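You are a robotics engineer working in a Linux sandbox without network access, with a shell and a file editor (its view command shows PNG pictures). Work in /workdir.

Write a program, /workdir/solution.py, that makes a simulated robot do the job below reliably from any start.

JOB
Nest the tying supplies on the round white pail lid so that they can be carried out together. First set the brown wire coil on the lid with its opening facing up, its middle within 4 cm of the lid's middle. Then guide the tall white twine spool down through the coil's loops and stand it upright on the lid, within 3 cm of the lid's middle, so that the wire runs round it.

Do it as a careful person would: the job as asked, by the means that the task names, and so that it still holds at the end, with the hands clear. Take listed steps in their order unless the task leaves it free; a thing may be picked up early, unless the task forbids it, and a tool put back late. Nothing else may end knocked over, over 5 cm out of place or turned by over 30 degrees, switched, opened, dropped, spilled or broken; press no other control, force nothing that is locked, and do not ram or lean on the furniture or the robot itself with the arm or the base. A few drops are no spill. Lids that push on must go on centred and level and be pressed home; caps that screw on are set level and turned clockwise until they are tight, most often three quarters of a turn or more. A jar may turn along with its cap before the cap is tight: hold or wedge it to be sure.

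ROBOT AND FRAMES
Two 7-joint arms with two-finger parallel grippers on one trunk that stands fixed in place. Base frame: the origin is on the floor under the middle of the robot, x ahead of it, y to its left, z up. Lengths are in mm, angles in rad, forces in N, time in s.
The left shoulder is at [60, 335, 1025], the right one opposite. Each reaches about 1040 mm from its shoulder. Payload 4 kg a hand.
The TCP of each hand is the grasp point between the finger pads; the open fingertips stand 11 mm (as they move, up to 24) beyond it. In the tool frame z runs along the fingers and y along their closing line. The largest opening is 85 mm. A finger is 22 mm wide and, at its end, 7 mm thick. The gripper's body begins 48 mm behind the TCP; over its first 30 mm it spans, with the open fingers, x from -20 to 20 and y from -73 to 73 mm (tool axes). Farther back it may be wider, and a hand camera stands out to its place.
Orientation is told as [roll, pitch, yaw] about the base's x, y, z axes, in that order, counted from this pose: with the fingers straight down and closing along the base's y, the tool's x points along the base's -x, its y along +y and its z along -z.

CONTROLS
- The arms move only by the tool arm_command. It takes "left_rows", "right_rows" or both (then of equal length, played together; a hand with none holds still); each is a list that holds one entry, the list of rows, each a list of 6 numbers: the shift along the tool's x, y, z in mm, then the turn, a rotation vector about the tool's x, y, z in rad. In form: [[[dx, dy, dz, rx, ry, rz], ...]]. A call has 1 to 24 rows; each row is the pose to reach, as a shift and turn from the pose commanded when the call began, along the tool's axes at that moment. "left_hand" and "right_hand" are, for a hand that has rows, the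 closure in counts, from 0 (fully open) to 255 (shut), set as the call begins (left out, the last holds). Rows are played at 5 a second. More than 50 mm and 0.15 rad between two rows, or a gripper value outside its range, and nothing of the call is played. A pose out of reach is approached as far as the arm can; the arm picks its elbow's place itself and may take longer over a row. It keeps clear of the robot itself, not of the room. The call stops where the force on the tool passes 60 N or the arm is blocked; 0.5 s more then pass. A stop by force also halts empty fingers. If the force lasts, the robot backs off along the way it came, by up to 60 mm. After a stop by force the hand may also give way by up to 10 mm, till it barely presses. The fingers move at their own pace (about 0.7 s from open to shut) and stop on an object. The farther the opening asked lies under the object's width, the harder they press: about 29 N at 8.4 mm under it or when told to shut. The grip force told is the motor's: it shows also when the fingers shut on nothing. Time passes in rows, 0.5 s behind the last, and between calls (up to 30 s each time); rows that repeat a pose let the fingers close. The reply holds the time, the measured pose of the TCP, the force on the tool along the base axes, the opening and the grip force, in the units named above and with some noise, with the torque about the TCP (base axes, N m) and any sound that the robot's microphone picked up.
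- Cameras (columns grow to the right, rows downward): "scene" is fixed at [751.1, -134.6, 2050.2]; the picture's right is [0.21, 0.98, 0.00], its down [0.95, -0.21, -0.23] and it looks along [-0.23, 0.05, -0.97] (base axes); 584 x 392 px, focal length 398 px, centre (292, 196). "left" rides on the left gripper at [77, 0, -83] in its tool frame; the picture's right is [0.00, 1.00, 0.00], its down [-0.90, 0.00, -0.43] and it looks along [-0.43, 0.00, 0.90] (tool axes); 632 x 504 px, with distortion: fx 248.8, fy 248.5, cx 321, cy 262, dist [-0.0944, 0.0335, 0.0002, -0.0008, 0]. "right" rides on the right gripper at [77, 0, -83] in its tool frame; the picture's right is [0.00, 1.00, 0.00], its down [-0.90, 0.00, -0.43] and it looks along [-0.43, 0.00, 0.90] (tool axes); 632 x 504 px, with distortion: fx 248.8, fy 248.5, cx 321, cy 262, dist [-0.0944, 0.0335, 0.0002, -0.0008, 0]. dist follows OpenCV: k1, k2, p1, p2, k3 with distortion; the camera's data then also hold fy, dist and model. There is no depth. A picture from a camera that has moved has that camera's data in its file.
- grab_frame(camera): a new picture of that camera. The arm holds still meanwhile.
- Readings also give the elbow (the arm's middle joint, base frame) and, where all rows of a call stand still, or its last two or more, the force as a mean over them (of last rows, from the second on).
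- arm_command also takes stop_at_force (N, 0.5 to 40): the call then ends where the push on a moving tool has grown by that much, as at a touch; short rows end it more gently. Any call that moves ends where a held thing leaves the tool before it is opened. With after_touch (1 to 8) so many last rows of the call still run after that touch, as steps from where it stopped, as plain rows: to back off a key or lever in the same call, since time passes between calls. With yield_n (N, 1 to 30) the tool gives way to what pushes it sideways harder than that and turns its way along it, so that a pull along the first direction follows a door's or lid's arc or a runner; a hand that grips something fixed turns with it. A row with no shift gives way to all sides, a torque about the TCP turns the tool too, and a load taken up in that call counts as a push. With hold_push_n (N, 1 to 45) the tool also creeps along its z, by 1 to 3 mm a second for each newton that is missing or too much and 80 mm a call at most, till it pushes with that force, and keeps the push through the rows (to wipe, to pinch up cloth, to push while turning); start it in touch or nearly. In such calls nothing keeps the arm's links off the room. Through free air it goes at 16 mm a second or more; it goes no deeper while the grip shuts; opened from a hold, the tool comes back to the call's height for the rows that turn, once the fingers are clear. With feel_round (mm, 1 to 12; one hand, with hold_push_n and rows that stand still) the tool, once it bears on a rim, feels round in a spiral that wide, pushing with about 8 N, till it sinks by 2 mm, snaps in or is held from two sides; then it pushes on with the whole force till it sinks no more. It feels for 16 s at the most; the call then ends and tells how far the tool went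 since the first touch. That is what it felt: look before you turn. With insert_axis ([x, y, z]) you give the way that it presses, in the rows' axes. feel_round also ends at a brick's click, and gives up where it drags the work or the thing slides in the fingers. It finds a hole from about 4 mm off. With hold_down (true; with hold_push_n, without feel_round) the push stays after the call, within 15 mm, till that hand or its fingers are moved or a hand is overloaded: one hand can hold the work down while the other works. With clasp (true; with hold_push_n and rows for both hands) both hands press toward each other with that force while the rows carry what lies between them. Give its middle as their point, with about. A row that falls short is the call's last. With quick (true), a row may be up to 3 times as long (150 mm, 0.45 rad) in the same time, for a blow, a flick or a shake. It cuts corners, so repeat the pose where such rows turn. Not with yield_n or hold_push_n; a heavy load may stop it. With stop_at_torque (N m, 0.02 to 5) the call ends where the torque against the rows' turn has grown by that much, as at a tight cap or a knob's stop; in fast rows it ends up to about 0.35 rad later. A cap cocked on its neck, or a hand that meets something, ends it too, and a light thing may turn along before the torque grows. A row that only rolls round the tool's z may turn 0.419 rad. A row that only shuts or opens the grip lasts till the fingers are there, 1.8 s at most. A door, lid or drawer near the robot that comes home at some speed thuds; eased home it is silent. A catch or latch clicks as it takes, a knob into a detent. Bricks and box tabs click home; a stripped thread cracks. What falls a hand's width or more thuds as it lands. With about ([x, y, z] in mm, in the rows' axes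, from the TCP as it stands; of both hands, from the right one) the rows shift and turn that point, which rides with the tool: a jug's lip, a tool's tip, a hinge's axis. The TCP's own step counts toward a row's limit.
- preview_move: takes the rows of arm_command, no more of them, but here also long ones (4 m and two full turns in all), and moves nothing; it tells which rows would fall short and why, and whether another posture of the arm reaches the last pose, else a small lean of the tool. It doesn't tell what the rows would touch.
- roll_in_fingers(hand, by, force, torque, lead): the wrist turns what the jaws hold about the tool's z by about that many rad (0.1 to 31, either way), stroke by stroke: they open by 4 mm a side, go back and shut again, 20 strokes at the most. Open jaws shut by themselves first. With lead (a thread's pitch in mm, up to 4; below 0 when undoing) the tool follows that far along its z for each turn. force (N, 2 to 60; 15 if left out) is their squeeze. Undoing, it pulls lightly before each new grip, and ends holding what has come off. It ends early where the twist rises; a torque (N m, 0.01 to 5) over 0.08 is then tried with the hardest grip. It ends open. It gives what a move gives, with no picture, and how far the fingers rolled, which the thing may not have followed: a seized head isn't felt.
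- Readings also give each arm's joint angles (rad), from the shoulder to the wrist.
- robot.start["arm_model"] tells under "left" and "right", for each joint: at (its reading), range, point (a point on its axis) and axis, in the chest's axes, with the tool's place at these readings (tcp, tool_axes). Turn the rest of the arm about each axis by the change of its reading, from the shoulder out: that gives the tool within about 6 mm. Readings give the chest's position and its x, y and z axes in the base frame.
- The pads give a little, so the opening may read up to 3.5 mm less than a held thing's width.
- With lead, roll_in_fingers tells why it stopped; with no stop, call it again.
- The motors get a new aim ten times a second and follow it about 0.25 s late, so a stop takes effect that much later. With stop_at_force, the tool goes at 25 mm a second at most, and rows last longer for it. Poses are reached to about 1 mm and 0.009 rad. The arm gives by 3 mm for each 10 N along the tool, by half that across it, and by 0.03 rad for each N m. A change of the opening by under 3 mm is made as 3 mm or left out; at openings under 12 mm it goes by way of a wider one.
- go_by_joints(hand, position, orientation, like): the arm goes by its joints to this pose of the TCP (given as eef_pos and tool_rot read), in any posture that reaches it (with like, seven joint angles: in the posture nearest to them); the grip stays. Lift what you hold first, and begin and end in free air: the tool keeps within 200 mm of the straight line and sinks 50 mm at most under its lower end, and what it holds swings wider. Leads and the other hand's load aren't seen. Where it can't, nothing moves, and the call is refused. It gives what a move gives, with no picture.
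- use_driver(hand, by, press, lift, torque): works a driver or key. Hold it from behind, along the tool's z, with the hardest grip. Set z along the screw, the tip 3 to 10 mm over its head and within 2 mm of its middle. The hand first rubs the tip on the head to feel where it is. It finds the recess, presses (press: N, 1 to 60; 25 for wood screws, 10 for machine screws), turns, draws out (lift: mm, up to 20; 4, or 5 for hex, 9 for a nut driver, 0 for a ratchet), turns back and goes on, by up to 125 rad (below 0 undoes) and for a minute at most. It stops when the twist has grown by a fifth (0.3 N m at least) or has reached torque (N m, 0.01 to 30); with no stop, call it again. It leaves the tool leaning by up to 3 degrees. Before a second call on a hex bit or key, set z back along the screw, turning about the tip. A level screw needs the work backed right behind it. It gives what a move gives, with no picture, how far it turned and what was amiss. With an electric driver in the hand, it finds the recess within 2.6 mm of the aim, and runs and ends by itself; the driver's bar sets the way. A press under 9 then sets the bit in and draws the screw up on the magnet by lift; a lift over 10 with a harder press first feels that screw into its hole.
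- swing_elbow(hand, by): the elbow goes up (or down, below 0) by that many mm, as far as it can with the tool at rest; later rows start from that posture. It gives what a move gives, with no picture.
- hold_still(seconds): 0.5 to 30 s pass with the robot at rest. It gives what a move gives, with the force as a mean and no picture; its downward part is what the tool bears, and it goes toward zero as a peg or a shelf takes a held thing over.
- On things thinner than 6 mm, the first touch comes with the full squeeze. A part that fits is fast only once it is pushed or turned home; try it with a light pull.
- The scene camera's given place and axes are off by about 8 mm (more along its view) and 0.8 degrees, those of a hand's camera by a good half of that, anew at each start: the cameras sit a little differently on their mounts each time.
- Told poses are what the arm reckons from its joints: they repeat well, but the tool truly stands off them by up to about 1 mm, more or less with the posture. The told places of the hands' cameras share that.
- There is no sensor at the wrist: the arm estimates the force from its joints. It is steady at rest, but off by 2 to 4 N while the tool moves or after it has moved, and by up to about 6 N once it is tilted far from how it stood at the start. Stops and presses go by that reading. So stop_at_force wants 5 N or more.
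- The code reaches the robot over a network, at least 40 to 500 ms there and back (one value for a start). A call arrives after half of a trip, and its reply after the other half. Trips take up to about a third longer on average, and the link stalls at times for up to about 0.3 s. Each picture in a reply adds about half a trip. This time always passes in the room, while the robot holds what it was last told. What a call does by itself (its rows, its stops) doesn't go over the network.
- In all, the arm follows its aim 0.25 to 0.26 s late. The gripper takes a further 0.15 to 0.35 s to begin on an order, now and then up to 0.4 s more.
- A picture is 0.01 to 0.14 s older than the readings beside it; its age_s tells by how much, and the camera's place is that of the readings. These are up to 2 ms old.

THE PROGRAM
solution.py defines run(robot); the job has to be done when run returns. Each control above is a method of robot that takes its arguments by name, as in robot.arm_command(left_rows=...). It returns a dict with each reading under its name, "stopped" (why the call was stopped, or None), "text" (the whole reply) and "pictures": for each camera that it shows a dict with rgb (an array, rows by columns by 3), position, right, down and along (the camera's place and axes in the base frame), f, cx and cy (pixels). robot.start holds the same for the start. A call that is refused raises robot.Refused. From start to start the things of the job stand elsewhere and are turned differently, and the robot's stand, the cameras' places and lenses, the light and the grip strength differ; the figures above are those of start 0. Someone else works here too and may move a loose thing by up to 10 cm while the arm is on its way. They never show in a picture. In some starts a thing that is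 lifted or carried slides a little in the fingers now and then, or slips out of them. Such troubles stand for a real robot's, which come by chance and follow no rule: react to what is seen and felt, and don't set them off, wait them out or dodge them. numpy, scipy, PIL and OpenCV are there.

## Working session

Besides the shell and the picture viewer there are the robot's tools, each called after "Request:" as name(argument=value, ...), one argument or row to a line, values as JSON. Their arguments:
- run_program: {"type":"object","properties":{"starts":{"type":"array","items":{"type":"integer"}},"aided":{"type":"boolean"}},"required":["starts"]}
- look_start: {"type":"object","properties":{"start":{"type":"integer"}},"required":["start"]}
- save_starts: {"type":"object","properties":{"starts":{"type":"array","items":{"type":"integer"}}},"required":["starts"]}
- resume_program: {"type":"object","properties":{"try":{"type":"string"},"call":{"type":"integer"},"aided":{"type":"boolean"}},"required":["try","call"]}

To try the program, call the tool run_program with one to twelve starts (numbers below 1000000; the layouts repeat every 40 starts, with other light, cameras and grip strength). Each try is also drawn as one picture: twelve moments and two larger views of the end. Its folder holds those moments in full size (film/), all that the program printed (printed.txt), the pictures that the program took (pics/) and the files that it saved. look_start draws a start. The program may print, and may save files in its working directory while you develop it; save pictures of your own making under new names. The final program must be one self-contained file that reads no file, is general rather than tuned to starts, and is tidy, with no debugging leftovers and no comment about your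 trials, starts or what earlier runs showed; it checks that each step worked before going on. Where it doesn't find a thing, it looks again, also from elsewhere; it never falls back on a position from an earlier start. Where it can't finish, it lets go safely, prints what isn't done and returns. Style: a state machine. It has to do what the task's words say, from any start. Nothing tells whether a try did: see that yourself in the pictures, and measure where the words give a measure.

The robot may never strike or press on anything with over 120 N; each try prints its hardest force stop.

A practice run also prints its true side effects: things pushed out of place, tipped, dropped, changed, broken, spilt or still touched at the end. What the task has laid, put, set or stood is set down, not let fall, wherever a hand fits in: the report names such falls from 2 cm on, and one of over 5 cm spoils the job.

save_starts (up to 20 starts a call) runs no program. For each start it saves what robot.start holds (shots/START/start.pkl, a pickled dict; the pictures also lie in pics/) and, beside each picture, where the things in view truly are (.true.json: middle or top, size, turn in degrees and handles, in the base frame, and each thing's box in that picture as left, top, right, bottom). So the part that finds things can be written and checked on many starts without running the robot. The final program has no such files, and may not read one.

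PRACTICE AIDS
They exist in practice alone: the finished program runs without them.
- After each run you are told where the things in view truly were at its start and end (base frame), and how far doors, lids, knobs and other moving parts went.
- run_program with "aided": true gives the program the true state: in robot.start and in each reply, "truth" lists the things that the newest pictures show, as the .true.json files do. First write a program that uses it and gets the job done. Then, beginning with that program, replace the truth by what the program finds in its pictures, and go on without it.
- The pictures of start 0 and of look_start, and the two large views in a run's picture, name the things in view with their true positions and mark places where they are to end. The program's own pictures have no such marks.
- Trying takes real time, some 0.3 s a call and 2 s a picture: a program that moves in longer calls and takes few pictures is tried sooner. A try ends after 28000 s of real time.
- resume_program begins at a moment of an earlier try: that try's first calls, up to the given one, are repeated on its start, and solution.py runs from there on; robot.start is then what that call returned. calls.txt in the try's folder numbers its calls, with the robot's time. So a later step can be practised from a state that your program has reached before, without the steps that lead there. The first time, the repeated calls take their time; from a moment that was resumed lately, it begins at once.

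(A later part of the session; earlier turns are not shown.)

```bash
cd /workdir && wc -l src/*.py && ls runs
```

```text
  107 src/a_kin.py
   34 src/b_things.py
   66 src/c_arm.py
   92 src/d_view.py
  206 src/e_shapes.py
   95 src/f_hand.py
   98 src/g_plan.py
  141 src/h_things.py
  275 src/i_job.py
 1114 total
003_start4
004_start3
005_start4
006_start4
007_start0
007_start1
007_start12
007_start13
007_start2
007_start3
007_start5
007_start6
007_start7
007_start8
008_start0
008_start13
009_start0
010_start1
010_start10
010_start11
010_start13
010_start2
010_start3
010_start4
010_start5
010_start6
010_start7
010_start8
010_start9
011_start9
012_start10
012_start12
012_start14
012_start15
012_start16
012_start17
012_start18
012_start19
012_start20
012_start21
012_start22
012_start23
```

```bash
cd /workdir && cat src/a_kin.py src/b_things.py src/c_arm.py src/d_view.py
```

```text
from collections import Counter, namedtuple

import numpy as np
import cv2
from scipy import ndimage
from scipy.spatial.transform import Rotation

UP = np.array([0.0, 0.0, 1.0])
TOOL_DOWN = np.diag([-1.0, 1.0, -1.0])


def turn(axis, angle):
    """Rotation matrices about a base axis ('x', 'y' or 'z') for an angle or an array of angles."""
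    angle = np.asarray(angle, float)
    vectors = angle.reshape(-1, 1) * np.eye(3)["xyz".index(axis)]
    return Rotation.from_rotvec(vectors).as_matrix().reshape(angle.shape + (3, 3))


def rotvec(matrix):
    return Rotation.from_matrix(matrix).as_rotvec()


def apply(matrix, vector):
    return np.einsum("...ij,...j->...i", matrix, vector)


def unit(vector):
    return vector / np.maximum(np.linalg.norm(vector, axis=-1, keepdims=True), 1e-9)


def wrap(angle):
    return (angle + np.pi) % (2 * np.pi) - np.pi


def grid(*axes):
    """All combinations of the given values, one flat array per argument."""
    return [a.ravel() for a in np.meshgrid(*axes, indexing="ij")]


class Kinematics:
    """One arm's joints, worked out for many postures at once."""

    def __init__(self, start, side):
        model = start["arm_model"][side]
        chest = np.array(start["chest position"], float)
        self.at = np.array(model["at"], float)
        self.limits = np.array(model["range"], float)
        self.points = np.array(model["point"], float) + chest
        self.axes = unit(np.array(model["axis"], float))
        self.tcp = np.array(model["tcp"], float) + chest
        self.tool = np.array(model["tool_axes"], float).T
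        self.cross = [np.cross(np.eye(3), axis) for axis in self.axes]
        self.shoulder = np.r_[self.points[0, :2], self.points[1, 2]]
        self.wrist_length = np.linalg.norm(self.tcp - self.points[5])

    def forward(self, q):
        """TCP, tool axes, joint points and joint axes of each posture."""
        rot = np.broadcast_to(np.eye(3), (len(q), 3, 3))
        shift = np.zeros((len(q), 3))
        points, axes = [], []
        for i, k in enumerate(self.cross):
            angle = (q[:, i] - self.at[i])[:, None, None]
            points.append(rot @ self.points[i] + shift)
            axes.append(rot @ self.axes[i])
            rot = rot @ (np.eye(3) + np.sin(angle) * k + (1 - np.cos(angle)) * (k @ k))
            shift = points[-1] - rot @ self.points[i]
        return rot @ self.tcp + shift, rot @ self.tool, np.stack(points, 1), np.stack(axes, 1)

    def follow(self, q, position, rot, steps=4):
        """The postures nearest to q that reach the poses, how far they miss (mm), and their joint points."""
        for step in range(steps + 1):
            tcp, tool, points, axes = self.forward(q)
            twist = 0.5 * np.cross(tool, rot, axis=1).sum(2)
            error = np.concatenate([(position - tcp) / 300, twist], 1)
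            if step == steps:
                break
            jacobian = np.concatenate([np.cross(axes, tcp[:, None] - points) / 300, axes], 2)
            gram = jacobian.transpose(0, 2, 1) @ jacobian + 2e-3 * np.eye(6)
            change = (jacobian @ np.linalg.solve(gram, error[..., None]))[..., 0]
            q = q + change / np.maximum(1, np.abs(change).max(1, keepdims=True) / 0.5)
        miss = 300 * np.linalg.norm(error, axis=1) + 100 * np.maximum(0, 2 - (tool * rot).sum((1, 2)))
        return q, miss, points

    def posture(self, position, rot):
        """An elbow-up posture for each pose."""
        wrist = position - self.wrist_length * rot[:, :, 2] - self.shoulder
        q = np.tile([0.0, 0.4, 0.0, 1.3, 0.0, 1.2, 0.0], (len(position), 1))
        q[:, 0] = np.arctan2(wrist[:, 1], wrist[:, 0]) * self.axes[0, 2]
        _, tool, _, axes = self.forward(q)
        spin = np.arctan2((rot[:, :, 0] * tool[:, :, 1] - rot[:, :, 1] * tool[:, :, 0]).sum(1),
                          (rot[:, :, 0] * tool[:, :, 0] + rot[:, :, 1] * tool[:, :, 1]).sum(1))
        q[:, 6] = spin * np.sign((axes[:, 6] * tool[:, :, 2]).sum(1))
        return wrap(self.follow(q, position, rot, 14)[0])

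    def ease(self, poses, q=None):
        """How much room (rad) the joints keep at the worst of a row of poses, and the first postures."""
        first = self.posture(*poses[0]) if q is None else np.tile(q, (len(poses[0][0]), 1))
        q, room = first, np.inf
        for position, rot in poses:
            q, miss, points = self.follow(q, position, rot)
            to_limit = np.minimum(q - self.limits[:, 0], self.limits[:, 1] - q).min(1)
            off_singular = np.minimum(q[:, 3] - 0.2, np.abs(q[:, 5]) - 0.1)
            elbow_high = (points[:, 3, 2] - self.shoulder[2] - 60) / 300
            wrist_ahead = (points[:, 5, 0] - self.shoulder[0] - 60) / 200
            room = np.minimum(room, np.minimum.reduce([to_limit, off_singular, elbow_high, wrist_ahead])
                              - np.maximum(0, miss - 4) / 20)
        return room, first


BENCH_Z = 860.0
LID_RADIUS, LID_HEIGHT = 102.0, 24.0
LID_TOP = BENCH_Z + LID_HEIGHT
SPOOL_RADIUS, SPOOL_HEIGHT = 40.0, 175.0
COIL_HEIGHT, WIRE = 147.0, 6.0
SPOOL_PROFILE = [(15.0, 0.0), (35.5, 17.5), (40.0, 88.0), (40.2, 140.0), (30.5, 170.0), (10.0, 175.0)]
PALE = 0.2


def coil_corners():
    """Corners [loop, corner] of the coil's four oval loops. Origin: middle of its foot; its +y side is the high one."""
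    loop = np.arange(4)[:, None]
    angle = np.arange(14) * 2 * np.pi / 14
    return np.stack([(151 - 8 * loop) * np.cos(angle),
                     (90.5 - 4.07 * loop) * np.sin(angle),
                     2.5 + loop * (36.2 + 11.1 * np.sin(angle))], -1)


COIL = coil_corners()
PAD_MIDDLE = 5.0


def coil_grip(side, depth, lean, flip):
    """Tool poses in the coil's frame that pinch its wall at the given sides, by depth below its two upper loops."""
    middles = (COIL + np.roll(COIL, -1, 1)) / 2
    along = unit((np.roll(COIL, -1, 1) - COIL)[2:].mean(0))[side]
    normal = unit(np.cross(along, (middles[3] - middles[2])[side]))
    down = np.cross(along, normal)
    down = down * -np.sign(down[:, 2:])
    z = np.cos(lean)[:, None] * down + np.sin(lean)[:, None] * along
    y = normal * flip[:, None]
    return middles[2:].mean(0)[side] + depth[:, None] * down - PAD_MIDDLE * z, np.stack([np.cross(y, z), y, z], -1)


class Arm:
    """Moves one arm to poses (position, tool axes) given in the base frame."""

    def __init__(self, robot, side):
        self.robot, self.side = robot, side
        self.kin = Kinematics(robot.start, side)
        self.read(robot.start)

    def read(self, reply):
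        self.position = np.array(reply[f"{self.side}_eef_pos"], float)
        self.rot = Rotation.from_euler("xyz", reply[f"{self.side}_tool_rot"]).as_matrix() @ TOOL_DOWN
        self.joints = np.array(reply[f"{self.side}_joint angles"], float)
        self.opening = reply[f"{self.side}_gripper_width"]
        self.stopped = reply["stopped"]

    def rows(self, poses):
        return [[*map(float, self.rot.T @ (p - self.position)), *map(float, rotvec(self.rot.T @ r))] for p, r in poses]

    def command(self, rows, closure=None, **options):
        if closure is not None:
            options[f"{self.side}_hand"] = int(closure)
        self.read(self.robot.arm_command(**{f"{self.side}_rows": [rows]}, **options))

    def move(self, poses, step=35.0, closure=None, **options):
        """Goes through the poses, starting and ending gently. True if it got to the last one."""
        poses = [(self.position, self.rot)] + list(poses)
        turns = [rotvec(a[1].T @ b[1]) for a, b in zip(poses, poses[1:])]
        lengths = [max(np.linalg.norm(b[0] - a[0]) / step, np.linalg.norm(t) * 380 / step, 1e-6)
                   for a, b, t in zip(poses, poses[1:], turns)]
        marks = np.r_[0, np.cumsum(lengths)]
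        count = int(np.ceil(marks[-1])) + 1
        pace = np.minimum(1, np.minimum(np.arange(count) + 1, count - np.arange(count)) / 2)
        path = []
        for mark in marks[-1] * np.cumsum(pace) / pace.sum():
            i = min(np.searchsorted(marks, mark) - 1, len(lengths) - 1)
            part = (mark - marks[i]) / lengths[i]
            path.append((poses[i][0] + part * (poses[i + 1][0] - poses[i][0]),
                         poses[i][1] @ Rotation.from_rotvec(part * turns[i]).as_matrix()))
        for first in range(0, count, 24):
            piece = path[first:first + 24]
            self.command(self.rows(piece), closure, **options)
            if self.stopped or not self.is_at(*piece[-1]):
                return False
        return True

    def is_at(self, position, rot, slack=1):
        return (np.linalg.norm(position - self.position) < 6 * slack
                and np.linalg.norm(rotvec(self.rot.T @ rot)) < 0.04 * slack)

    def shift(self, vector, **options):
        return self.move([(self.position + vector, self.rot)], **options)

    def grip(self, closure):
        self.command([[0.0] * 6] * 3, closure)

    def travel(self, position, rot, joints):
        """Goes by the joints to a pose in free air. True if it got there."""
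        try:
            self.read(self.robot.go_by_joints(
                hand=self.side, position=[float(v) for v in position], like=[float(v) for v in joints],
                orientation=[float(v) for v in Rotation.from_matrix(rot @ TOOL_DOWN).as_euler("xyz")]))
        except self.robot.Refused:
            return False
        return self.is_at(position, rot)


class View:
    """A picture with its camera. mount corrects the camera's told place: shift and turn in its own axes."""

    def __init__(self, picture, mount=np.zeros(6)):
        self.rgb = np.asarray(picture["rgb"])[..., :3].astype(np.float32)
        self.focal = np.array([picture["f"], picture.get("fy", picture["f"])], float)
        self.centre = np.array([picture["cx"], picture["cy"]], float)
        self.lens = np.array(picture.get("dist", np.zeros(5)), float)
        told = np.array([picture["right"], picture["down"], picture["along"]], float)
        self.axes = Rotation.from_rotvec(mount[3:]).as_matrix() @ told
        self.position = np.array(picture["position"], float) - self.axes.T @ mount[:3]
        red, green, blue = np.moveaxis(cv2.GaussianBlur(self.rgb, (0, 0), 0.6), -1, 0)
        light, pale = np.log(red + green + 40), np.log((blue + 25) / (red + 25))
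        bench = (pale < -0.3) & (green > 0.62 * red) & (green > blue) & (blue > 0.3 * red) & (red > 70)
        self.light = light - (np.median(light[bench]) if bench.any() else 5.9)
        self.pale = pale - (np.median(pale[bench]) if bench.any() else -0.55)
        around = cv2.GaussianBlur(red + blue, (0, 0), 12) / 2 + 20
        self.blue = blue / around
        self.cool = (blue - red) / around
        self.unlike_wire = self.light + 0.5 * np.clip((green - blue) / around, 0, 0.5)
        self.usable = np.pad(np.ones(np.array(self.light.shape) - 10, np.float32), 5)
        self.doubtful = np.zeros_like(self.usable)

    def local(self, points):
        return (points - self.position) @ self.axes.T

    def lens_project(self, local):
        """Pixels of points in the camera's axes; far outside the picture for those behind it or far aside."""
        depth = np.maximum(local[..., 2], 1e-3)
        x, y = np.clip(local[..., 0] / depth, -5, 5), np.clip(local[..., 1] / depth, -5, 5)
        k1, k2, p1, p2, k3 = self.lens
        rr = np.minimum(x * x + y * y, 4)
        gain = 1 + rr * (k1 + rr * (k2 + rr * k3))
        bent = np.stack([x * gain + 2 * p1 * x * y + p2 * (rr + 2 * x * x),
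                         y * gain + p1 * (rr + 2 * y * y) + 2 * p2 * x * y], -1)
        return np.where(local[..., 2:] > 5, bent * self.focal + self.centre, -1e4)

    def project(self, points):
        return self.lens_project(self.local(points))

    def scale(self, points):
        """Pixels per mm at the points."""
        return self.focal[0] / np.maximum(self.local(points)[..., 2], 5)

    def sees(self, pixels):
        return sample(self.usable, pixels) > 0.99

    def doubt(self, things):
        """Marks where the things show, so that another thing's outline isn't expected to show there."""
        self.doubtful[:] = 0
        for thing in things:
            if thing.pose is not None:
                thing.draw(self, self.doubtful)


def sample(image, pixels):
    """Interpolated values of an image at pixels (column, row); zero outside it."""
    values = ndimage.map_coordinates(image, [pixels[..., 1].ravel(), pixels[..., 0].ravel()], order=1)
    return values.reshape(pixels.shape[:-1])


def across(tangents):
    return unit(tangents)[..., ::-1] * [1, -1]


def best_offsets(view, pixels, normals, reach, response, least):
    """Searches along the normals for the peak of response(pixels, normals).

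    Returns the peaks, which of them are clear, and which points could be seen at all."""
    offsets = np.linspace(-1, 1, 33) * np.reshape(reach, (-1, 1))
    lines = pixels[:, None] + normals[:, None] * offsets[..., None]
    values = response(lines, normals[:, None])
    peak = np.clip(np.argmax(values, 1), 1, 31)
    rows = np.arange(len(peak))
    before, top, after = (values[rows, peak + i] for i in (-1, 0, 1))
    fraction = np.clip(0.5 * (after - before) / np.maximum(2 * top - before - after, 1e-6), -1, 1)
    found = lines[rows, peak] + fraction[:, None] * (lines[:, 1] - lines[:, 0])
    seen = view.sees(pixels)
    return found, seen & view.sees(found) & (top > least) & (top >= before) & (top >= after), seen


def solve(residuals, values, prior, spread, soft):
    """Robust Gauss-Newton steps that bring the residuals (px) to zero and keep the values near a prior."""
    for _ in range(4):
        base = residuals(values)
        jacobian = np.stack([(residuals(values + 1e-3 * step) - base) / 1e-3 for step in np.diag(spread)], 1)
        weight = 1 / (1 + (base / soft) ** 2) / soft ** 2
        normal = jacobian.T @ (jacobian * weight[:, None]) + np.eye(len(values))
        values = values - spread * np.linalg.solve(normal, jacobian.T @ (weight * base) + (values - prior) / spread)
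    return values
```

```bash
cd /workdir && cat src/e_shapes.py src/f_hand.py
```

```text
def placed(pose, points):
    """Points of a thing in the base frame. A pose is the thing's origin, its lean about x and y, and its heading."""
    return points @ pose_axes(pose).T + pose[:3]


def pose_axes(pose):
    return Rotation.from_rotvec([pose[3], pose[4], 0]).as_matrix() @ turn("z", pose[5])


def circle(radius, height, count):
    angle = np.arange(count) * 2 * np.pi / count
    return np.stack([radius * np.cos(angle), radius * np.sin(angle), np.full(count, float(height))], -1)


def coil_wire(parts):
    """Points along the coil's loops at the given parts of each straight piece, their directions and loop numbers."""
    pieces = np.roll(COIL, -1, 1) - COIL
    points = COIL[:, :, None] + pieces[:, :, None] * np.array(parts)[:, None]
    return (points.reshape(-1, 3), np.repeat(unit(pieces).reshape(-1, 3), len(parts), 0),
            np.repeat(np.arange(4), 14 * len(parts)))


def match_coil(view, pose, reach):
    """Pairs points of the coil's wire with the dark lines near them, within reach (mm)."""
    points, directions, loops = coil_wire([0.15, 0.38, 0.62, 0.85])
    pixels = view.project(placed(pose, points))
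    normals = across(view.project(placed(pose, points + directions)) - pixels)
    scale = view.scale(placed(pose, points))
    half = np.maximum(WIRE * scale / 2, 0.7)
    dense, _, dense_loops = coil_wire(np.arange(12) / 12)
    gaps = np.linalg.norm(pixels[:, None] - view.project(placed(pose, dense)), axis=2)
    alone = np.where(loops[:, None] == dense_loops, np.inf, gaps).min(1) > 2.4 * half + 1

    def strip(image, at, normal, *steps):
        return np.mean([sample(image, at + normal * (s * half)[:, None, None]) for s in steps], 0)

    def beside(image, at, normal):
        return np.stack([strip(image, at, normal, side * (1.2 + 1 / half)) for side in (-1, 1)])

    def darkness(lines, normal):
        sides = beside(view.unlike_wire, lines, normal)
        return (sides.min(0) + sides.mean(0)) / 2 - strip(view.unlike_wire, lines, normal, -0.7, -0.25, 0.25, 0.7)

    found, good, seen = best_offsets(view, pixels, normals, np.maximum(reach * scale, 1.2), darkness, 0.12)
    clear = alone & (beside(view.light, pixels[:, None], normals[:, None]).max((0, 2)) > -0.6)
    return points, found, normals, good & clear, seen & clear


def match_lid(view, pose, reach):
    """Pairs points of the lid's upper edge with the steps from white to darker near them."""
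    points = circle(LID_RADIUS - 0.8, LID_HEIGHT, 90)
    pixels = view.project(placed(pose, points))
    normals = across(np.roll(pixels, -1, 0) - np.roll(pixels, 1, 0))
    normals *= np.sign(((view.project(placed(pose, points * [1.05, 1.05, 1])) - pixels) * normals).sum(1))[:, None]
    wall = ((view.project(placed(pose, points * [1, 1, 0])) - pixels) * normals).sum(1)
    wall = np.maximum(wall, 0)[:, None, None]

    def step(lines, normal):
        def drop(at):
            return sample(view.blue, at - 1.2 * normal) - sample(view.blue, at + 1.2 * normal)
        white = sample(view.pale, lines - 2.5 * normal) > PALE
        return (drop(lines) + drop(lines + wall * normal)) * white

    reach = np.maximum(reach * view.scale(placed(pose, points)), 1.5)
    found, good, seen = best_offsets(view, pixels, normals, reach, step, 0.2)
    return points, found, normals, good, seen


def match_spool(view, pose, reach):
    """Pairs points of the spool's outline with the steps from pale to coloured near them."""
    skin = np.concatenate([circle(radius, height, 48) for radius, height in SPOOL_PROFILE])
    hull = cv2.convexHull(view.project(placed(pose, skin)).astype(np.float32), returnPoints=False).ravel()
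    corners = skin[np.r_[hull, hull[0]]]
    marks = np.r_[0, np.cumsum(np.linalg.norm(np.diff(view.project(placed(pose, corners)), axis=0), axis=1))]
    points = np.stack([np.interp(np.arange(90) / 90 * marks[-1], marks, c) for c in corners.T], 1)
    pixels = view.project(placed(pose, points))
    normals = across(np.roll(pixels, -1, 0) - np.roll(pixels, 1, 0))
    normals *= np.sign(((pixels - pixels.mean(0)) * normals).sum(1))[:, None]

    def step(lines, normal):
        def drop(image):
            return sample(image, lines - 1.2 * normal) - sample(image, lines + 1.2 * normal)
        on_white = (sample(view.pale, lines + 3 * normal) > PALE) & (sample(view.light, lines + 3 * normal) > -0.2)
        edge = np.where(on_white, np.clip(-2 * drop(view.light), 0, 0.2), drop(view.cool) + 0.3 * np.abs(drop(view.blue)))
        return edge * (sample(view.pale, lines - 3 * normal) > PALE / 3)

    reach = np.maximum(reach * view.scale(placed(pose, points)), 1.5)
    found, good, seen = best_offsets(view, pixels, normals, reach, step, 0.07)
    return points, found, normals, good, seen


Fit = namedtuple("Fit", "pose agreement support")
# How freely a fit may change each number of a pose.
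SLIDING = np.array([50, 50, 1.0, 0.002, 0.002, 0.001])
TURNING = np.array([50, 50, 1.0, 0.002, 0.002, 0.3])
LOOSE = np.array([30, 30, 15, 0.1, 0.1, 0.2])
# Changes of height and lean that get a fit out of matching the wrong loops of the coil.
JOLTS = np.array([[0, 0, z, x, y, 0] for z in (0, -14, 14) for x, y in ((0, 0), (0.15, 0), (-0.15, 0), (0, 0.15), (0, -0.15))])


def fit(view, match, pose, spread=SLIDING, reaches=(14, 10, 7, 5, 3, 2.5)):
    """Adjusts a pose to the picture. agreement is the share of the visible outline that fits, support its points."""
    change = np.zeros(6)
    for reach in reaches:
        points, found, normals, good, seen = match(view, pose + change, reach)

        def residuals(values):
            return ((view.project(placed(pose + values, points)) - found) * normals).sum(1)[good]

        soft = max(0.8, 0.3 * reach * float(view.scale(pose[:3])))
        change = solve(residuals, change, np.zeros(6), spread, soft)
    points = placed(pose + change, points)
    misses = np.abs(((view.project(points) - found) * normals).sum(1))
    fitting = good & (misses < np.maximum(1.0, 1.5 * view.scale(points)))
    expected = fitting | (seen & (sample(view.doubtful, view.project(points)) == 0))
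    return Fit(pose + change, fitting.sum() / max(expected.sum(), 1), fitting.sum())


def floor_grid(area, step, height):
    """Points [row, column] over an area (x from, x to, y from, y to) at a height."""
    x, y = np.meshgrid(np.arange(area[0], area[1], step), np.arange(area[2], area[3], step), indexing="ij")
    return np.stack([x, y, np.full(x.shape, float(height))], -1)


def peaks(score, count, apart):
    """Indices of the highest separate peaks of a map."""
    tops = np.argwhere(score == ndimage.maximum_filter(score, apart))
    return [tuple(top) for top in tops[np.argsort(-score[tuple(tops.T)])[:count]]]


def whiteness(view):
    """From +1 on white and grey things to -1 on coloured or dark ones; 0 where nothing can be seen."""
    white = np.minimum((view.pale - PALE) / 0.1, (view.light + 0.7) / 0.2)
    return np.clip(white, -1, 1) * view.usable


def guess_lid(view, area):
    """Likely poses of the lid: white inside its circle and not white round it."""
    places, white = floor_grid(area, 8, BENCH_Z), whiteness(view)
    rings = [(circle(50, LID_HEIGHT, 6), 0.3), (circle(90, LID_HEIGHT, 20), 1), (circle(120, LID_HEIGHT / 2, 20), -1)]
    score = sum(weight * sample(white, view.project(places[:, :, None] + ring)).mean(2) for ring, weight in rings)
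    return [np.r_[places[peak], 0, 0, 0] for peak in peaks(score, 3, 9)]


def barrel_score(view, white, one_end, other_end):
    """How well white fills the spool's outline between the middles of its round ends, and ends there."""
    a, b = view.project(one_end), view.project(other_end)
    along = unit(b - a + 1e-6)
    score = 0
    for centre, point, outward in ((a, one_end, -along), (b, other_end, along), ((a + b) / 2, one_end, None)):
        radius = SPOOL_RADIUS * view.scale(point)[..., None]
        for angle in (-1.57, 1.57) if outward is None else (-1.57, -0.8, 0, 0.8, 1.57):
            ray = across(along) * np.sin(angle) + (0 if outward is None else outward * np.cos(angle))
            score = score + sample(white, centre + 0.65 * radius * ray) - sample(white, centre + 1.35 * radius * ray)
    return score


def guess_spool(view, area, base=BENCH_Z):
    """Likely poses of the spool standing at a height."""
    places = floor_grid(area, 7, base)
    score = barrel_score(view, whiteness(view), places + 40 * UP, places + 140 * UP)
    return [np.r_[places[peak], 0, 0, 0] for peak in peaks(score, 4, 7)]


def guess_coil(view, area, base=BENCH_Z):
    """Likely poses of the coil standing at a height: thin dark lines wherever its wire would show."""
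    step, border = 4, 40
    wide = np.array(area) + step * border * np.array([-1, 1, -1, 1])
    width = int(np.clip(2.5 * WIRE * view.focal[0] / (view.position[2] - base - 60), 5, 17)) | 1
    closed = cv2.morphologyEx(view.light, cv2.MORPH_CLOSE, np.ones((width, width), np.uint8))
    lines = np.clip((closed - view.light - 0.06) / 0.2, 0, 1)
    lines = cv2.GaussianBlur(cv2.dilate(lines, np.ones((width // 3, width // 3), np.uint8)), (0, 0), width / 7)
    lines = (lines - 0.8 * cv2.GaussianBlur(lines, (0, 0), 2 * width)) * view.usable
    layers = [sample(lines, view.project(floor_grid(wide, step, base + 3 + 7 * i))) for i in range(21)]
    rows, columns = (n - 2 * border for n in layers[0].shape)
    wire = coil_wire([0.25, 0.75])[0]
    headings = np.radians(np.arange(0, 360, 4))
    score = np.zeros((len(headings), rows, columns), np.float32)
    for total, heading in zip(score, headings):
        for x, y, z in wire @ turn("z", heading).T:
            row, column = border + round(x / step), border + round(y / step)
            total += layers[round((z - 3) / 7)][row:row + rows, column:column + columns]
    places = floor_grid(area, step, base)
    return [np.r_[places[row, column], 0, 0, headings[i]] for i, row, column in peaks(score, 5, 9)]


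def best_fit(view, match, guesses, spread=SLIDING):
    return max((fit(view, match, guess, spread) for guess in guesses), key=lambda f: f.agreement * f.support)


def lean_of(pose):
    return float(np.arccos(np.clip(pose_axes(pose)[2, 2], -1, 1)))


def apart(one, other):
    return float(np.linalg.norm(one[:2] - other[:2]))


def around(point, distance):
    return point[0] - distance, point[0] + distance, point[1] - distance, point[1] + distance


def inside(point, area):
    return area[0] < point[0] < area[1] and area[2] < point[1] < area[3]


CAMERA_AT = np.array([77.0, 0.0, -83.0])
CAMERA_AXES = np.array([[0.0, 1.0, 0.0], [-0.9026, 0.0, -0.4305], [-0.4305, 0.0, 0.9026]])
MOUNT_SPREAD = np.array([5, 5, 8, 0.007, 0.007, 0.007])
# Straight pieces of the open gripper's outline as its camera sees it: both ends in tool axes, for the +y half.
GRIPPER_OUTLINE = np.array([
    [-7.0, 40.9, -29.5, -7.9, 41.4, 1.6], [-2.6, 40.7, 4.0, 7.4, 41.2, 5.1],
    [9.8, 54.0, -10.8, 9.8, 54.1, -27.3], [14.5, 51.7, -33.5, 14.7, 53.4, -35.7],
    [8.9, 60.3, -35.1, 10.7, 63.7, -38.3], [14.5, 66.1, -38.7, 14.5, 68.7, -39.5],
    [14.6, 69.9, -40.5, 14.9, 71.1, -45.1], [14.7, 70.9, -47.3, 14.9, 69.6, -56.3],
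    [-5.5, 29.7, -51.3, -3.2, 41.0, -37.9], [9.6, 17.1, -53.6, 10.0, 20.0, -55.3],
    [9.7, 20.9, -55.9, 9.7, 23.2, -58.3], [11.7, 8.5, -51.8, 12.5, 14.1, -52.2],
    [12.3, 2.2, -53.5, 12.4, 6.3, -52.5]]).reshape(-1, 2, 3)
MIRROR = np.array([1, -1, 1])


def tool_to_camera(points, mount):
    return (points - CAMERA_AT) @ CAMERA_AXES.T @ Rotation.from_rotvec(mount[3:]).as_matrix().T + mount[:3]


def find_mount(view, brightness):
    """How a hand's camera sits, from the outline of its open gripper in the mean of its pictures."""
    first, last = GRIPPER_OUTLINE[:, 0], GRIPPER_OUTLINE[:, 1]
    half = np.concatenate([first + part * (last - first) for part in np.linspace(0, 1, 4)])
    directions = np.tile(unit(last - first), (4, 1))
    points, directions = np.r_[half, half * MIRROR], np.r_[directions, -directions * MIRROR]

    def outline(mount):
        pixels = view.lens_project(tool_to_camera(points, mount))
        return pixels, across(view.lens_project(tool_to_camera(points + directions, mount)) - pixels)

    def rise(pixels, normals):
        return sample(brightness, pixels + normals) - sample(brightness, pixels - normals)

    shifts = np.stack(grid(np.arange(-16, 16.1, 1.25), np.arange(-16, 16.1, 1.25), np.arange(-27, 27.1, 1.8)), 1)
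    pixels = view.lens_project(tool_to_camera(points[::3], np.zeros(6)) + shifts[:, None])
    normals = 4 * outline(np.zeros(6))[1][::3]
    inside, outside = sample(brightness, pixels - normals), sample(brightness, pixels + normals)
    score = (np.clip((outside - inside) / (outside + inside + 20), 0, 0.4) * (inside > 0)).sum(1)
    mount = np.r_[shifts[np.argmax(score)], 0, 0, 0]
    for reach in (8, 6, 4, 3, 2, 2):
        pixels, normals = outline(mount)
        found, good, _ = best_offsets(view, pixels, normals, np.full(len(pixels), reach), rise, 8)
        mount = solve(lambda m: ((outline(m)[0] - found) * normals).sum(1)[good],
                      mount, np.zeros(6), MOUNT_SPREAD, max(0.6, reach / 4))
    return mount


def box(x, y, z):
    return np.stack(grid(x, y, z), 1).astype(float)


def hide_gripper(view, mount, opening):
    """Marks the part of a hand's picture that its own gripper fills."""
    pad, ahead = opening / 2, 13 * (1 - (min(opening, 85) / 85) ** 2)
    finger = box([-11, 11], [pad - 1, pad + 13], [-38 + ahead, 9 + ahead])
    links = np.r_[box([-8, 16], [pad, pad + 30], [-34 + ahead]), box([-8, 16], [20, 74], [-60, -80])]
    for part in (finger, finger * MIRROR, links, links * MIRROR, box([-13, 13], [-26, 26], [-51, -75])):
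        pixels = view.lens_project(tool_to_camera(part, mount))
        hull = cv2.convexHull(np.clip(pixels, -3000, 3000).astype(np.int32))
        cv2.fillConvexPoly(view.usable, hull, 0)
        cv2.polylines(view.usable, [hull], True, 0, 10)


def hide_arm(view, arm):
    """Marks the part of a picture that an arm covers."""
    tcp, _, joints, _ = arm.kin.forward(arm.joints[None])
    chain = np.r_[joints[0, [0, 1, 3, 5]], tcp - 40 * arm.rot[:, 2]]
    balls = np.concatenate([np.linspace(a, b, 14) for a, b in zip(chain, chain[1:])])
    for pixel, scale in zip(view.project(balls), view.scale(balls)):
        if np.abs(pixel).max() < 2000:
            cv2.circle(view.usable, (int(pixel[0]), int(pixel[1])), int(min(55 * scale, 300)), 0, -1)


class Hand(Arm):
    """An arm with its camera."""

    def __init__(self, robot, side):
        super().__init__(robot, side)
        self.outward = 1 if side == "left" else -1
        self.mount, self.open_pictures = np.zeros(6), []
        self.view_of(robot.start["pictures"][side])

    def view_of(self, picture):
        if self.opening > 84 and len(self.open_pictures) < 8:
            view = View(picture)
            self.open_pictures.append(view.rgb[..., :2].mean(2))
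            self.mount = find_mount(view, np.mean(self.open_pictures, 0))
        view = View(picture, self.mount)
        hide_gripper(view, self.mount, self.opening)
        return view

    def look(self):
        return self.view_of(self.robot.grab_frame(camera=self.side)["pictures"][self.side])
```

```bash
cd /workdir && cat src/g_plan.py src/h_things.py
```

```text
TRAVEL_Z = 1150.0
STANDOFF = 120.0
# Boxes round the gripper's knuckles, its body and its camera: middle and half size in tool axes.
HAND_BOXES = np.array([[[0, 0, -63], [20, 73, 15]], [[0, 0, -170], [45, 60, 92]], [[73, 0, -100], [28, 20, 26]]], float)

Grip = namedtuple("Grip", "offset axes")
Plan = namedtuple("Plan", "grip swing joints")


def leaning(azimuth, tilt):
    """Tool axes with the fingers tilted from straight down towards an azimuth, and the camera on top."""
    return turn("z", azimuth) @ turn("y", -np.asarray(tilt)) @ turn("z", np.pi) @ TOOL_DOWN


def holding(grip, place, axes):
    """The tool pose for a grip on a thing with that place and those axes."""
    return place + apply(axes, grip.offset), axes @ grip.axes


def grip_on(pose, position, rot):
    """The grip that a tool pose has on a thing."""
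    return Grip(pose_axes(pose).T @ (position - pose[:3]), pose_axes(pose).T @ rot)


def held_pose(grip, position, rot):
    """The pose of the thing that a tool holds with a grip."""
    axes = rot @ grip.axes.T
    lean = unit(np.cross(UP, axes[:, 2])) * np.arccos(np.clip(axes[2, 2], -1, 1))
    level = Rotation.from_rotvec(-lean).as_matrix() @ axes
    return np.r_[position - axes @ grip.offset, lean[:2], np.arctan2(level[1, 0], level[0, 0])]


def backed(position, rot, distance=STANDOFF):
    return position - distance * rot[..., 2], rot


def raised(arm, position, rot):
    """The pose brought up to travelling height, and a little towards the shoulder."""
    rise = np.maximum(TRAVEL_Z - position[..., 2:], 0)
    return position + rise * (UP + 0.5 * unit((arm.kin.shoulder - position) * [1, 1, 0])), rot


def way_up(arm):
    """Poses that bring a hand straight up and on to travelling height, leaning it no more than its joints need."""
    x, y, pull = grid([0, -0.3, 0.3], [0, -0.3, 0.3], [1.0, 0.0, -0.6])
    rot = Rotation.from_rotvec(np.stack([x, y, 0 * x], 1)).as_matrix() @ arm.rot
    way = raised(arm, arm.position, arm.rot)[0] - arm.position
    position = arm.position + way * np.stack([pull, pull, np.ones(len(pull))], 1)
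    room, _ = arm.kin.ease([(position, rot)], arm.joints)
    best = np.argmax(np.minimum(room, 0.1) - 0.1 * np.hypot(x, y) + 0.01 * pull)
    return [(arm.position + max(way[2] - 100, 1) * UP, arm.rot), (position[best], rot[best])]


def hand_clearance(position, rot, points):
    """For each tool pose, the least distance between the points and the hand behind its fingers."""
    local = (points - position[:, None]) @ rot
    return np.min([np.linalg.norm(np.maximum(np.abs(local - middle) - half, 0), axis=2).min(1)
                   for middle, half in HAND_BOXES], 0)


def lookouts(arm, target, azimuth, tilt, distance):
    """The best few poses, with their joints, from which the hand's camera looks at a target about that way."""
    aside, steeper, farther = grid(np.radians(np.arange(-60, 61, 15)), np.radians(np.arange(-20, 11, 5)),
                                   np.arange(0, 121, 30))
    rot = leaning(azimuth + aside, tilt + steeper)
    position = target - apply(rot, np.array([55, 0, CAMERA_AT[2]]) + (distance + farther)[:, None] * UP)
    room, joints = arm.kin.ease([(position, rot)])
    merit = np.minimum(room, 0.3) - 0.2 * np.abs(aside) - 0.5 * np.abs(steeper) - farther / 1500
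    usable = np.flatnonzero((room > 0) & (position[:, 2] > TRAVEL_Z - 30))
    return [(position[i], rot[i], joints[i]) for i in usable[np.argsort(-merit[usable])][:40:8]]


def route(pose, goal, height, swing):
    """Places and axes of a thing that is carried at a height from its pose to over a goal, turning by swing."""
    return [(np.r_[pose[:2] + part * (goal[:2] - pose[:2]), height], turn("z", pose[5] + part * swing))
            for part in np.linspace(0, 1, 7)]


def make_plan(arm, load, goal, obstacles, grip=None):
    """Chooses how to grip a load (unless the grip is given) and how far to turn it on its way to the goal."""
    grips, merits = load.grips() if grip is None else (Grip(grip.offset[None], grip.axes[None]), np.zeros(1))
    index, swing = grid(np.arange(len(merits)), load.swings)
    grips = Grip(grips.offset[index], grips.axes[index])
    way = route(load.pose, goal, load.carry_z, swing)
    taken = holding(grips, load.pose[:3], pose_axes(load.pose))
    set_down = holding(grips, goal, way[-1][1])
    path = [taken, *(holding(grips, *stage) for stage in way), set_down, backed(*set_down)]
    if grip is None:
        path = [raised(arm, *backed(*taken)), backed(*taken)] + path
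    room, joints = arm.kin.ease(path, None if grip is None else arm.joints)
    clearance = np.min([hand_clearance(*pose, obstacles) for pose in path], 0)
    merit = (np.minimum(room, 0.35) + np.minimum(clearance - 50, 0) / 100 + merits[index]
             - 0.03 * np.abs(swing) - load.risk(way, obstacles))
    feasible = (room > 0) & (clearance > 5)
    best = np.argmax(merit + 10 * feasible)
    return Plan(Grip(grips.offset[best], grips.axes[best]), swing[best], joints[best]) if feasible[best] else None


class Thing:
    """A thing of the job. Its pose is the latest that was seen."""
    least_agreement, least_support = 0.55, 40

    def __init__(self):
        self.pose, self.covers = None, []

    def draw(self, view, mask):
        pixels = view.project(placed(self.pose, self.skin))
        if np.abs(pixels).max() < 3000:
            outline = cv2.convexHull(pixels.astype(np.int32))
            cv2.fillConvexPoly(mask, outline, 1)
            cv2.polylines(mask, [outline], True, 1, 5)

    def trusts(self, found):
        return found.agreement > self.least_agreement and found.support >= self.least_support

    def glimpse(self, view, area):
        """Takes the likeliest place in a distant picture as the place to look at first."""
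        self.pose = best_fit(view, self.match, self.guess(view, area)).pose

    def see(self, view, area, lid):
        """Searches an area of the bench, and the lid if it lies there. True if the thing was found."""
        view.doubt(self.covers)
        guesses = self.guess(view, area)
        if lid is not None and lid is not self and inside(lid.pose, area):
            guesses += self.guess(view, around(lid.pose, 90), LID_TOP)
        return self.accept(self.settle(view, guesses))

    def see_again(self, view, lid):
        """Looks where the thing was, then round that place. True if it was found."""
        view.doubt(self.covers)
        found = self.settle(view, [self.pose])
        if found.agreement > 0.7 and apart(found.pose, self.pose) < 10 and self.accept(found):
            return True
        return self.see(view, around(self.pose, 140), lid) or self.accept(found)

    def settle(self, view, guesses):
        return best_fit(view, self.match, guesses)

    def accept(self, found):
        if self.trusts(found):
            self.pose = found.pose
        return self.trusts(found)


class Lid(Thing):
    name = "lid"
    match, guess = staticmethod(match_lid), staticmethod(guess_lid)
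    skin = circle(LID_RADIUS, LID_HEIGHT, 30)
    least_agreement, least_support = 0.6, 30

    @property
    def middle(self):
        return np.r_[self.pose[:2], LID_TOP]


class Coil(Thing):
    name = "coil"
    match, guess = staticmethod(match_coil), staticmethod(guess_coil)
    skin = coil_wire([0.0, 0.5])[0]
    least_agreement = 0.6
    closure, last_look = 100, 72.0
    gripped_width, least_width = (3.0, 8.0), 3.0
    carry_z = LID_TOP + 40
    swings = np.radians(np.arange(-180, 181, 15))
    tolerance = 25.0

    def draw(self, view, mask):
        loops = view.project(placed(self.pose, COIL))
        if np.abs(loops).max() < 3000:
            cv2.polylines(mask, list(loops.round().astype(np.int32)), True, 1, int(WIRE * view.scale(self.pose[:3]) + 4))

    def glimpse(self, view, area):
        self.pose = self.guess(view, area)[0]

    def settle(self, view, guesses):
        """The best fit: level on the bench or the lid, or else leaning on the lid's edge."""
        found = best_fit(view, match_coil, guesses, LOOSE)
        if found.agreement < 0.9:
            starts = [found.pose, found.pose + [0, 0, 0, 0, 0, np.pi]]
            found = best_fit(view, match_coil, [start + jolt for start in starts for jolt in JOLTS], LOOSE)
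        for base in (BENCH_Z, LID_TOP):
            if lean_of(found.pose) < 0.06 and abs(found.pose[2] - base) < 10:
                return fit(view, match_coil, np.r_[found.pose[:2], base, 0, 0, found.pose[5]], TURNING)
        return found

    def see_held(self, view):
        """Measures the pose in the fingers, starting from the expected one."""
        view.doubt(self.covers)
        found = fit(view, match_coil, self.pose, LOOSE)
        if found.agreement < 0.9:
            starts = [self.pose, *guess_coil(view, around(self.pose, 110), self.pose[2])[:2]]
            found = best_fit(view, match_coil, [start + jolt for start in starts for jolt in JOLTS], LOOSE)
        return self.accept(found)

    def grips(self):
        """Pinches of the coil's low side that keep the hand off the wire, and their merits.

        The coil hangs level while two loops lie between the fingers, so deep pinches are best."""
        side, depth, lean, flip = grid(np.arange(8, 13), [4, 14, 24], np.radians(np.arange(-45, 46, 15)), [1, -1])
        offset, axes = coil_grip(side, depth, lean, flip)
        free = hand_clearance(offset, axes, coil_wire(np.arange(8) / 8)[0]) > 6
        merits = -0.1 * np.abs(side - 10) - 0.1 * np.abs(lean) + depth / 120
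        return Grip(offset[free], axes[free]), merits[free]

    def risk(self, way, obstacles):
        """Grows as the coil swings out towards the back of the bench or comes near an obstacle."""
        outlines = [place + COIL[0] @ axes.transpose(0, 2, 1) for place, axes in way]
        depths = np.array([outline[..., 0].max(1) - place[0] for outline, (place, _) in zip(outlines, way)])
        swung_out = (depths - np.linspace(depths[0], LID_RADIUS, len(way))).max(0)
        low = obstacles[obstacles[:, 2] < self.carry_z + COIL_HEIGHT, :2]
        gap = np.min([np.linalg.norm(outline[:, :, None, :2] - low, axis=3).min((1, 2), initial=100)
                      for outline in outlines[1:]], 0)
        return (swung_out + np.maximum(depths[-1] - LID_RADIUS, 0)) / 250 + np.maximum(40 - gap, 0) / 50


class Spool(Thing):
    name = "spool"
    match, guess = staticmethod(match_spool), staticmethod(guess_spool)
    skin = np.concatenate([circle(radius, height, 12) for radius, height in SPOOL_PROFILE[1:]])
    least_support = 45
    closure, last_look = 0, 60.0
    gripped_width, least_width = (76.0, 83.5), 55.0
    carry_z = LID_TOP + COIL_HEIGHT + 30
    swings = np.radians(np.arange(-120, 121, 15))
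    tolerance = 22.0

    def see_held(self, view):
        """The fingers centre the spool, and it hangs straight below them."""
        return True

    def grips(self):
        """Slanted grips on the spool's shoulder from all sides, and their merits."""
        azimuth, tilt = grid(np.radians(np.arange(-135, 136, 15)), np.radians([30, 40, 50]))
        return Grip(np.tile(137 * UP, (len(tilt), 1)), leaning(azimuth - self.pose[5], tilt)), -0.2 * np.abs(tilt - 0.7)

    def risk(self, way, obstacles):
        return 0
```

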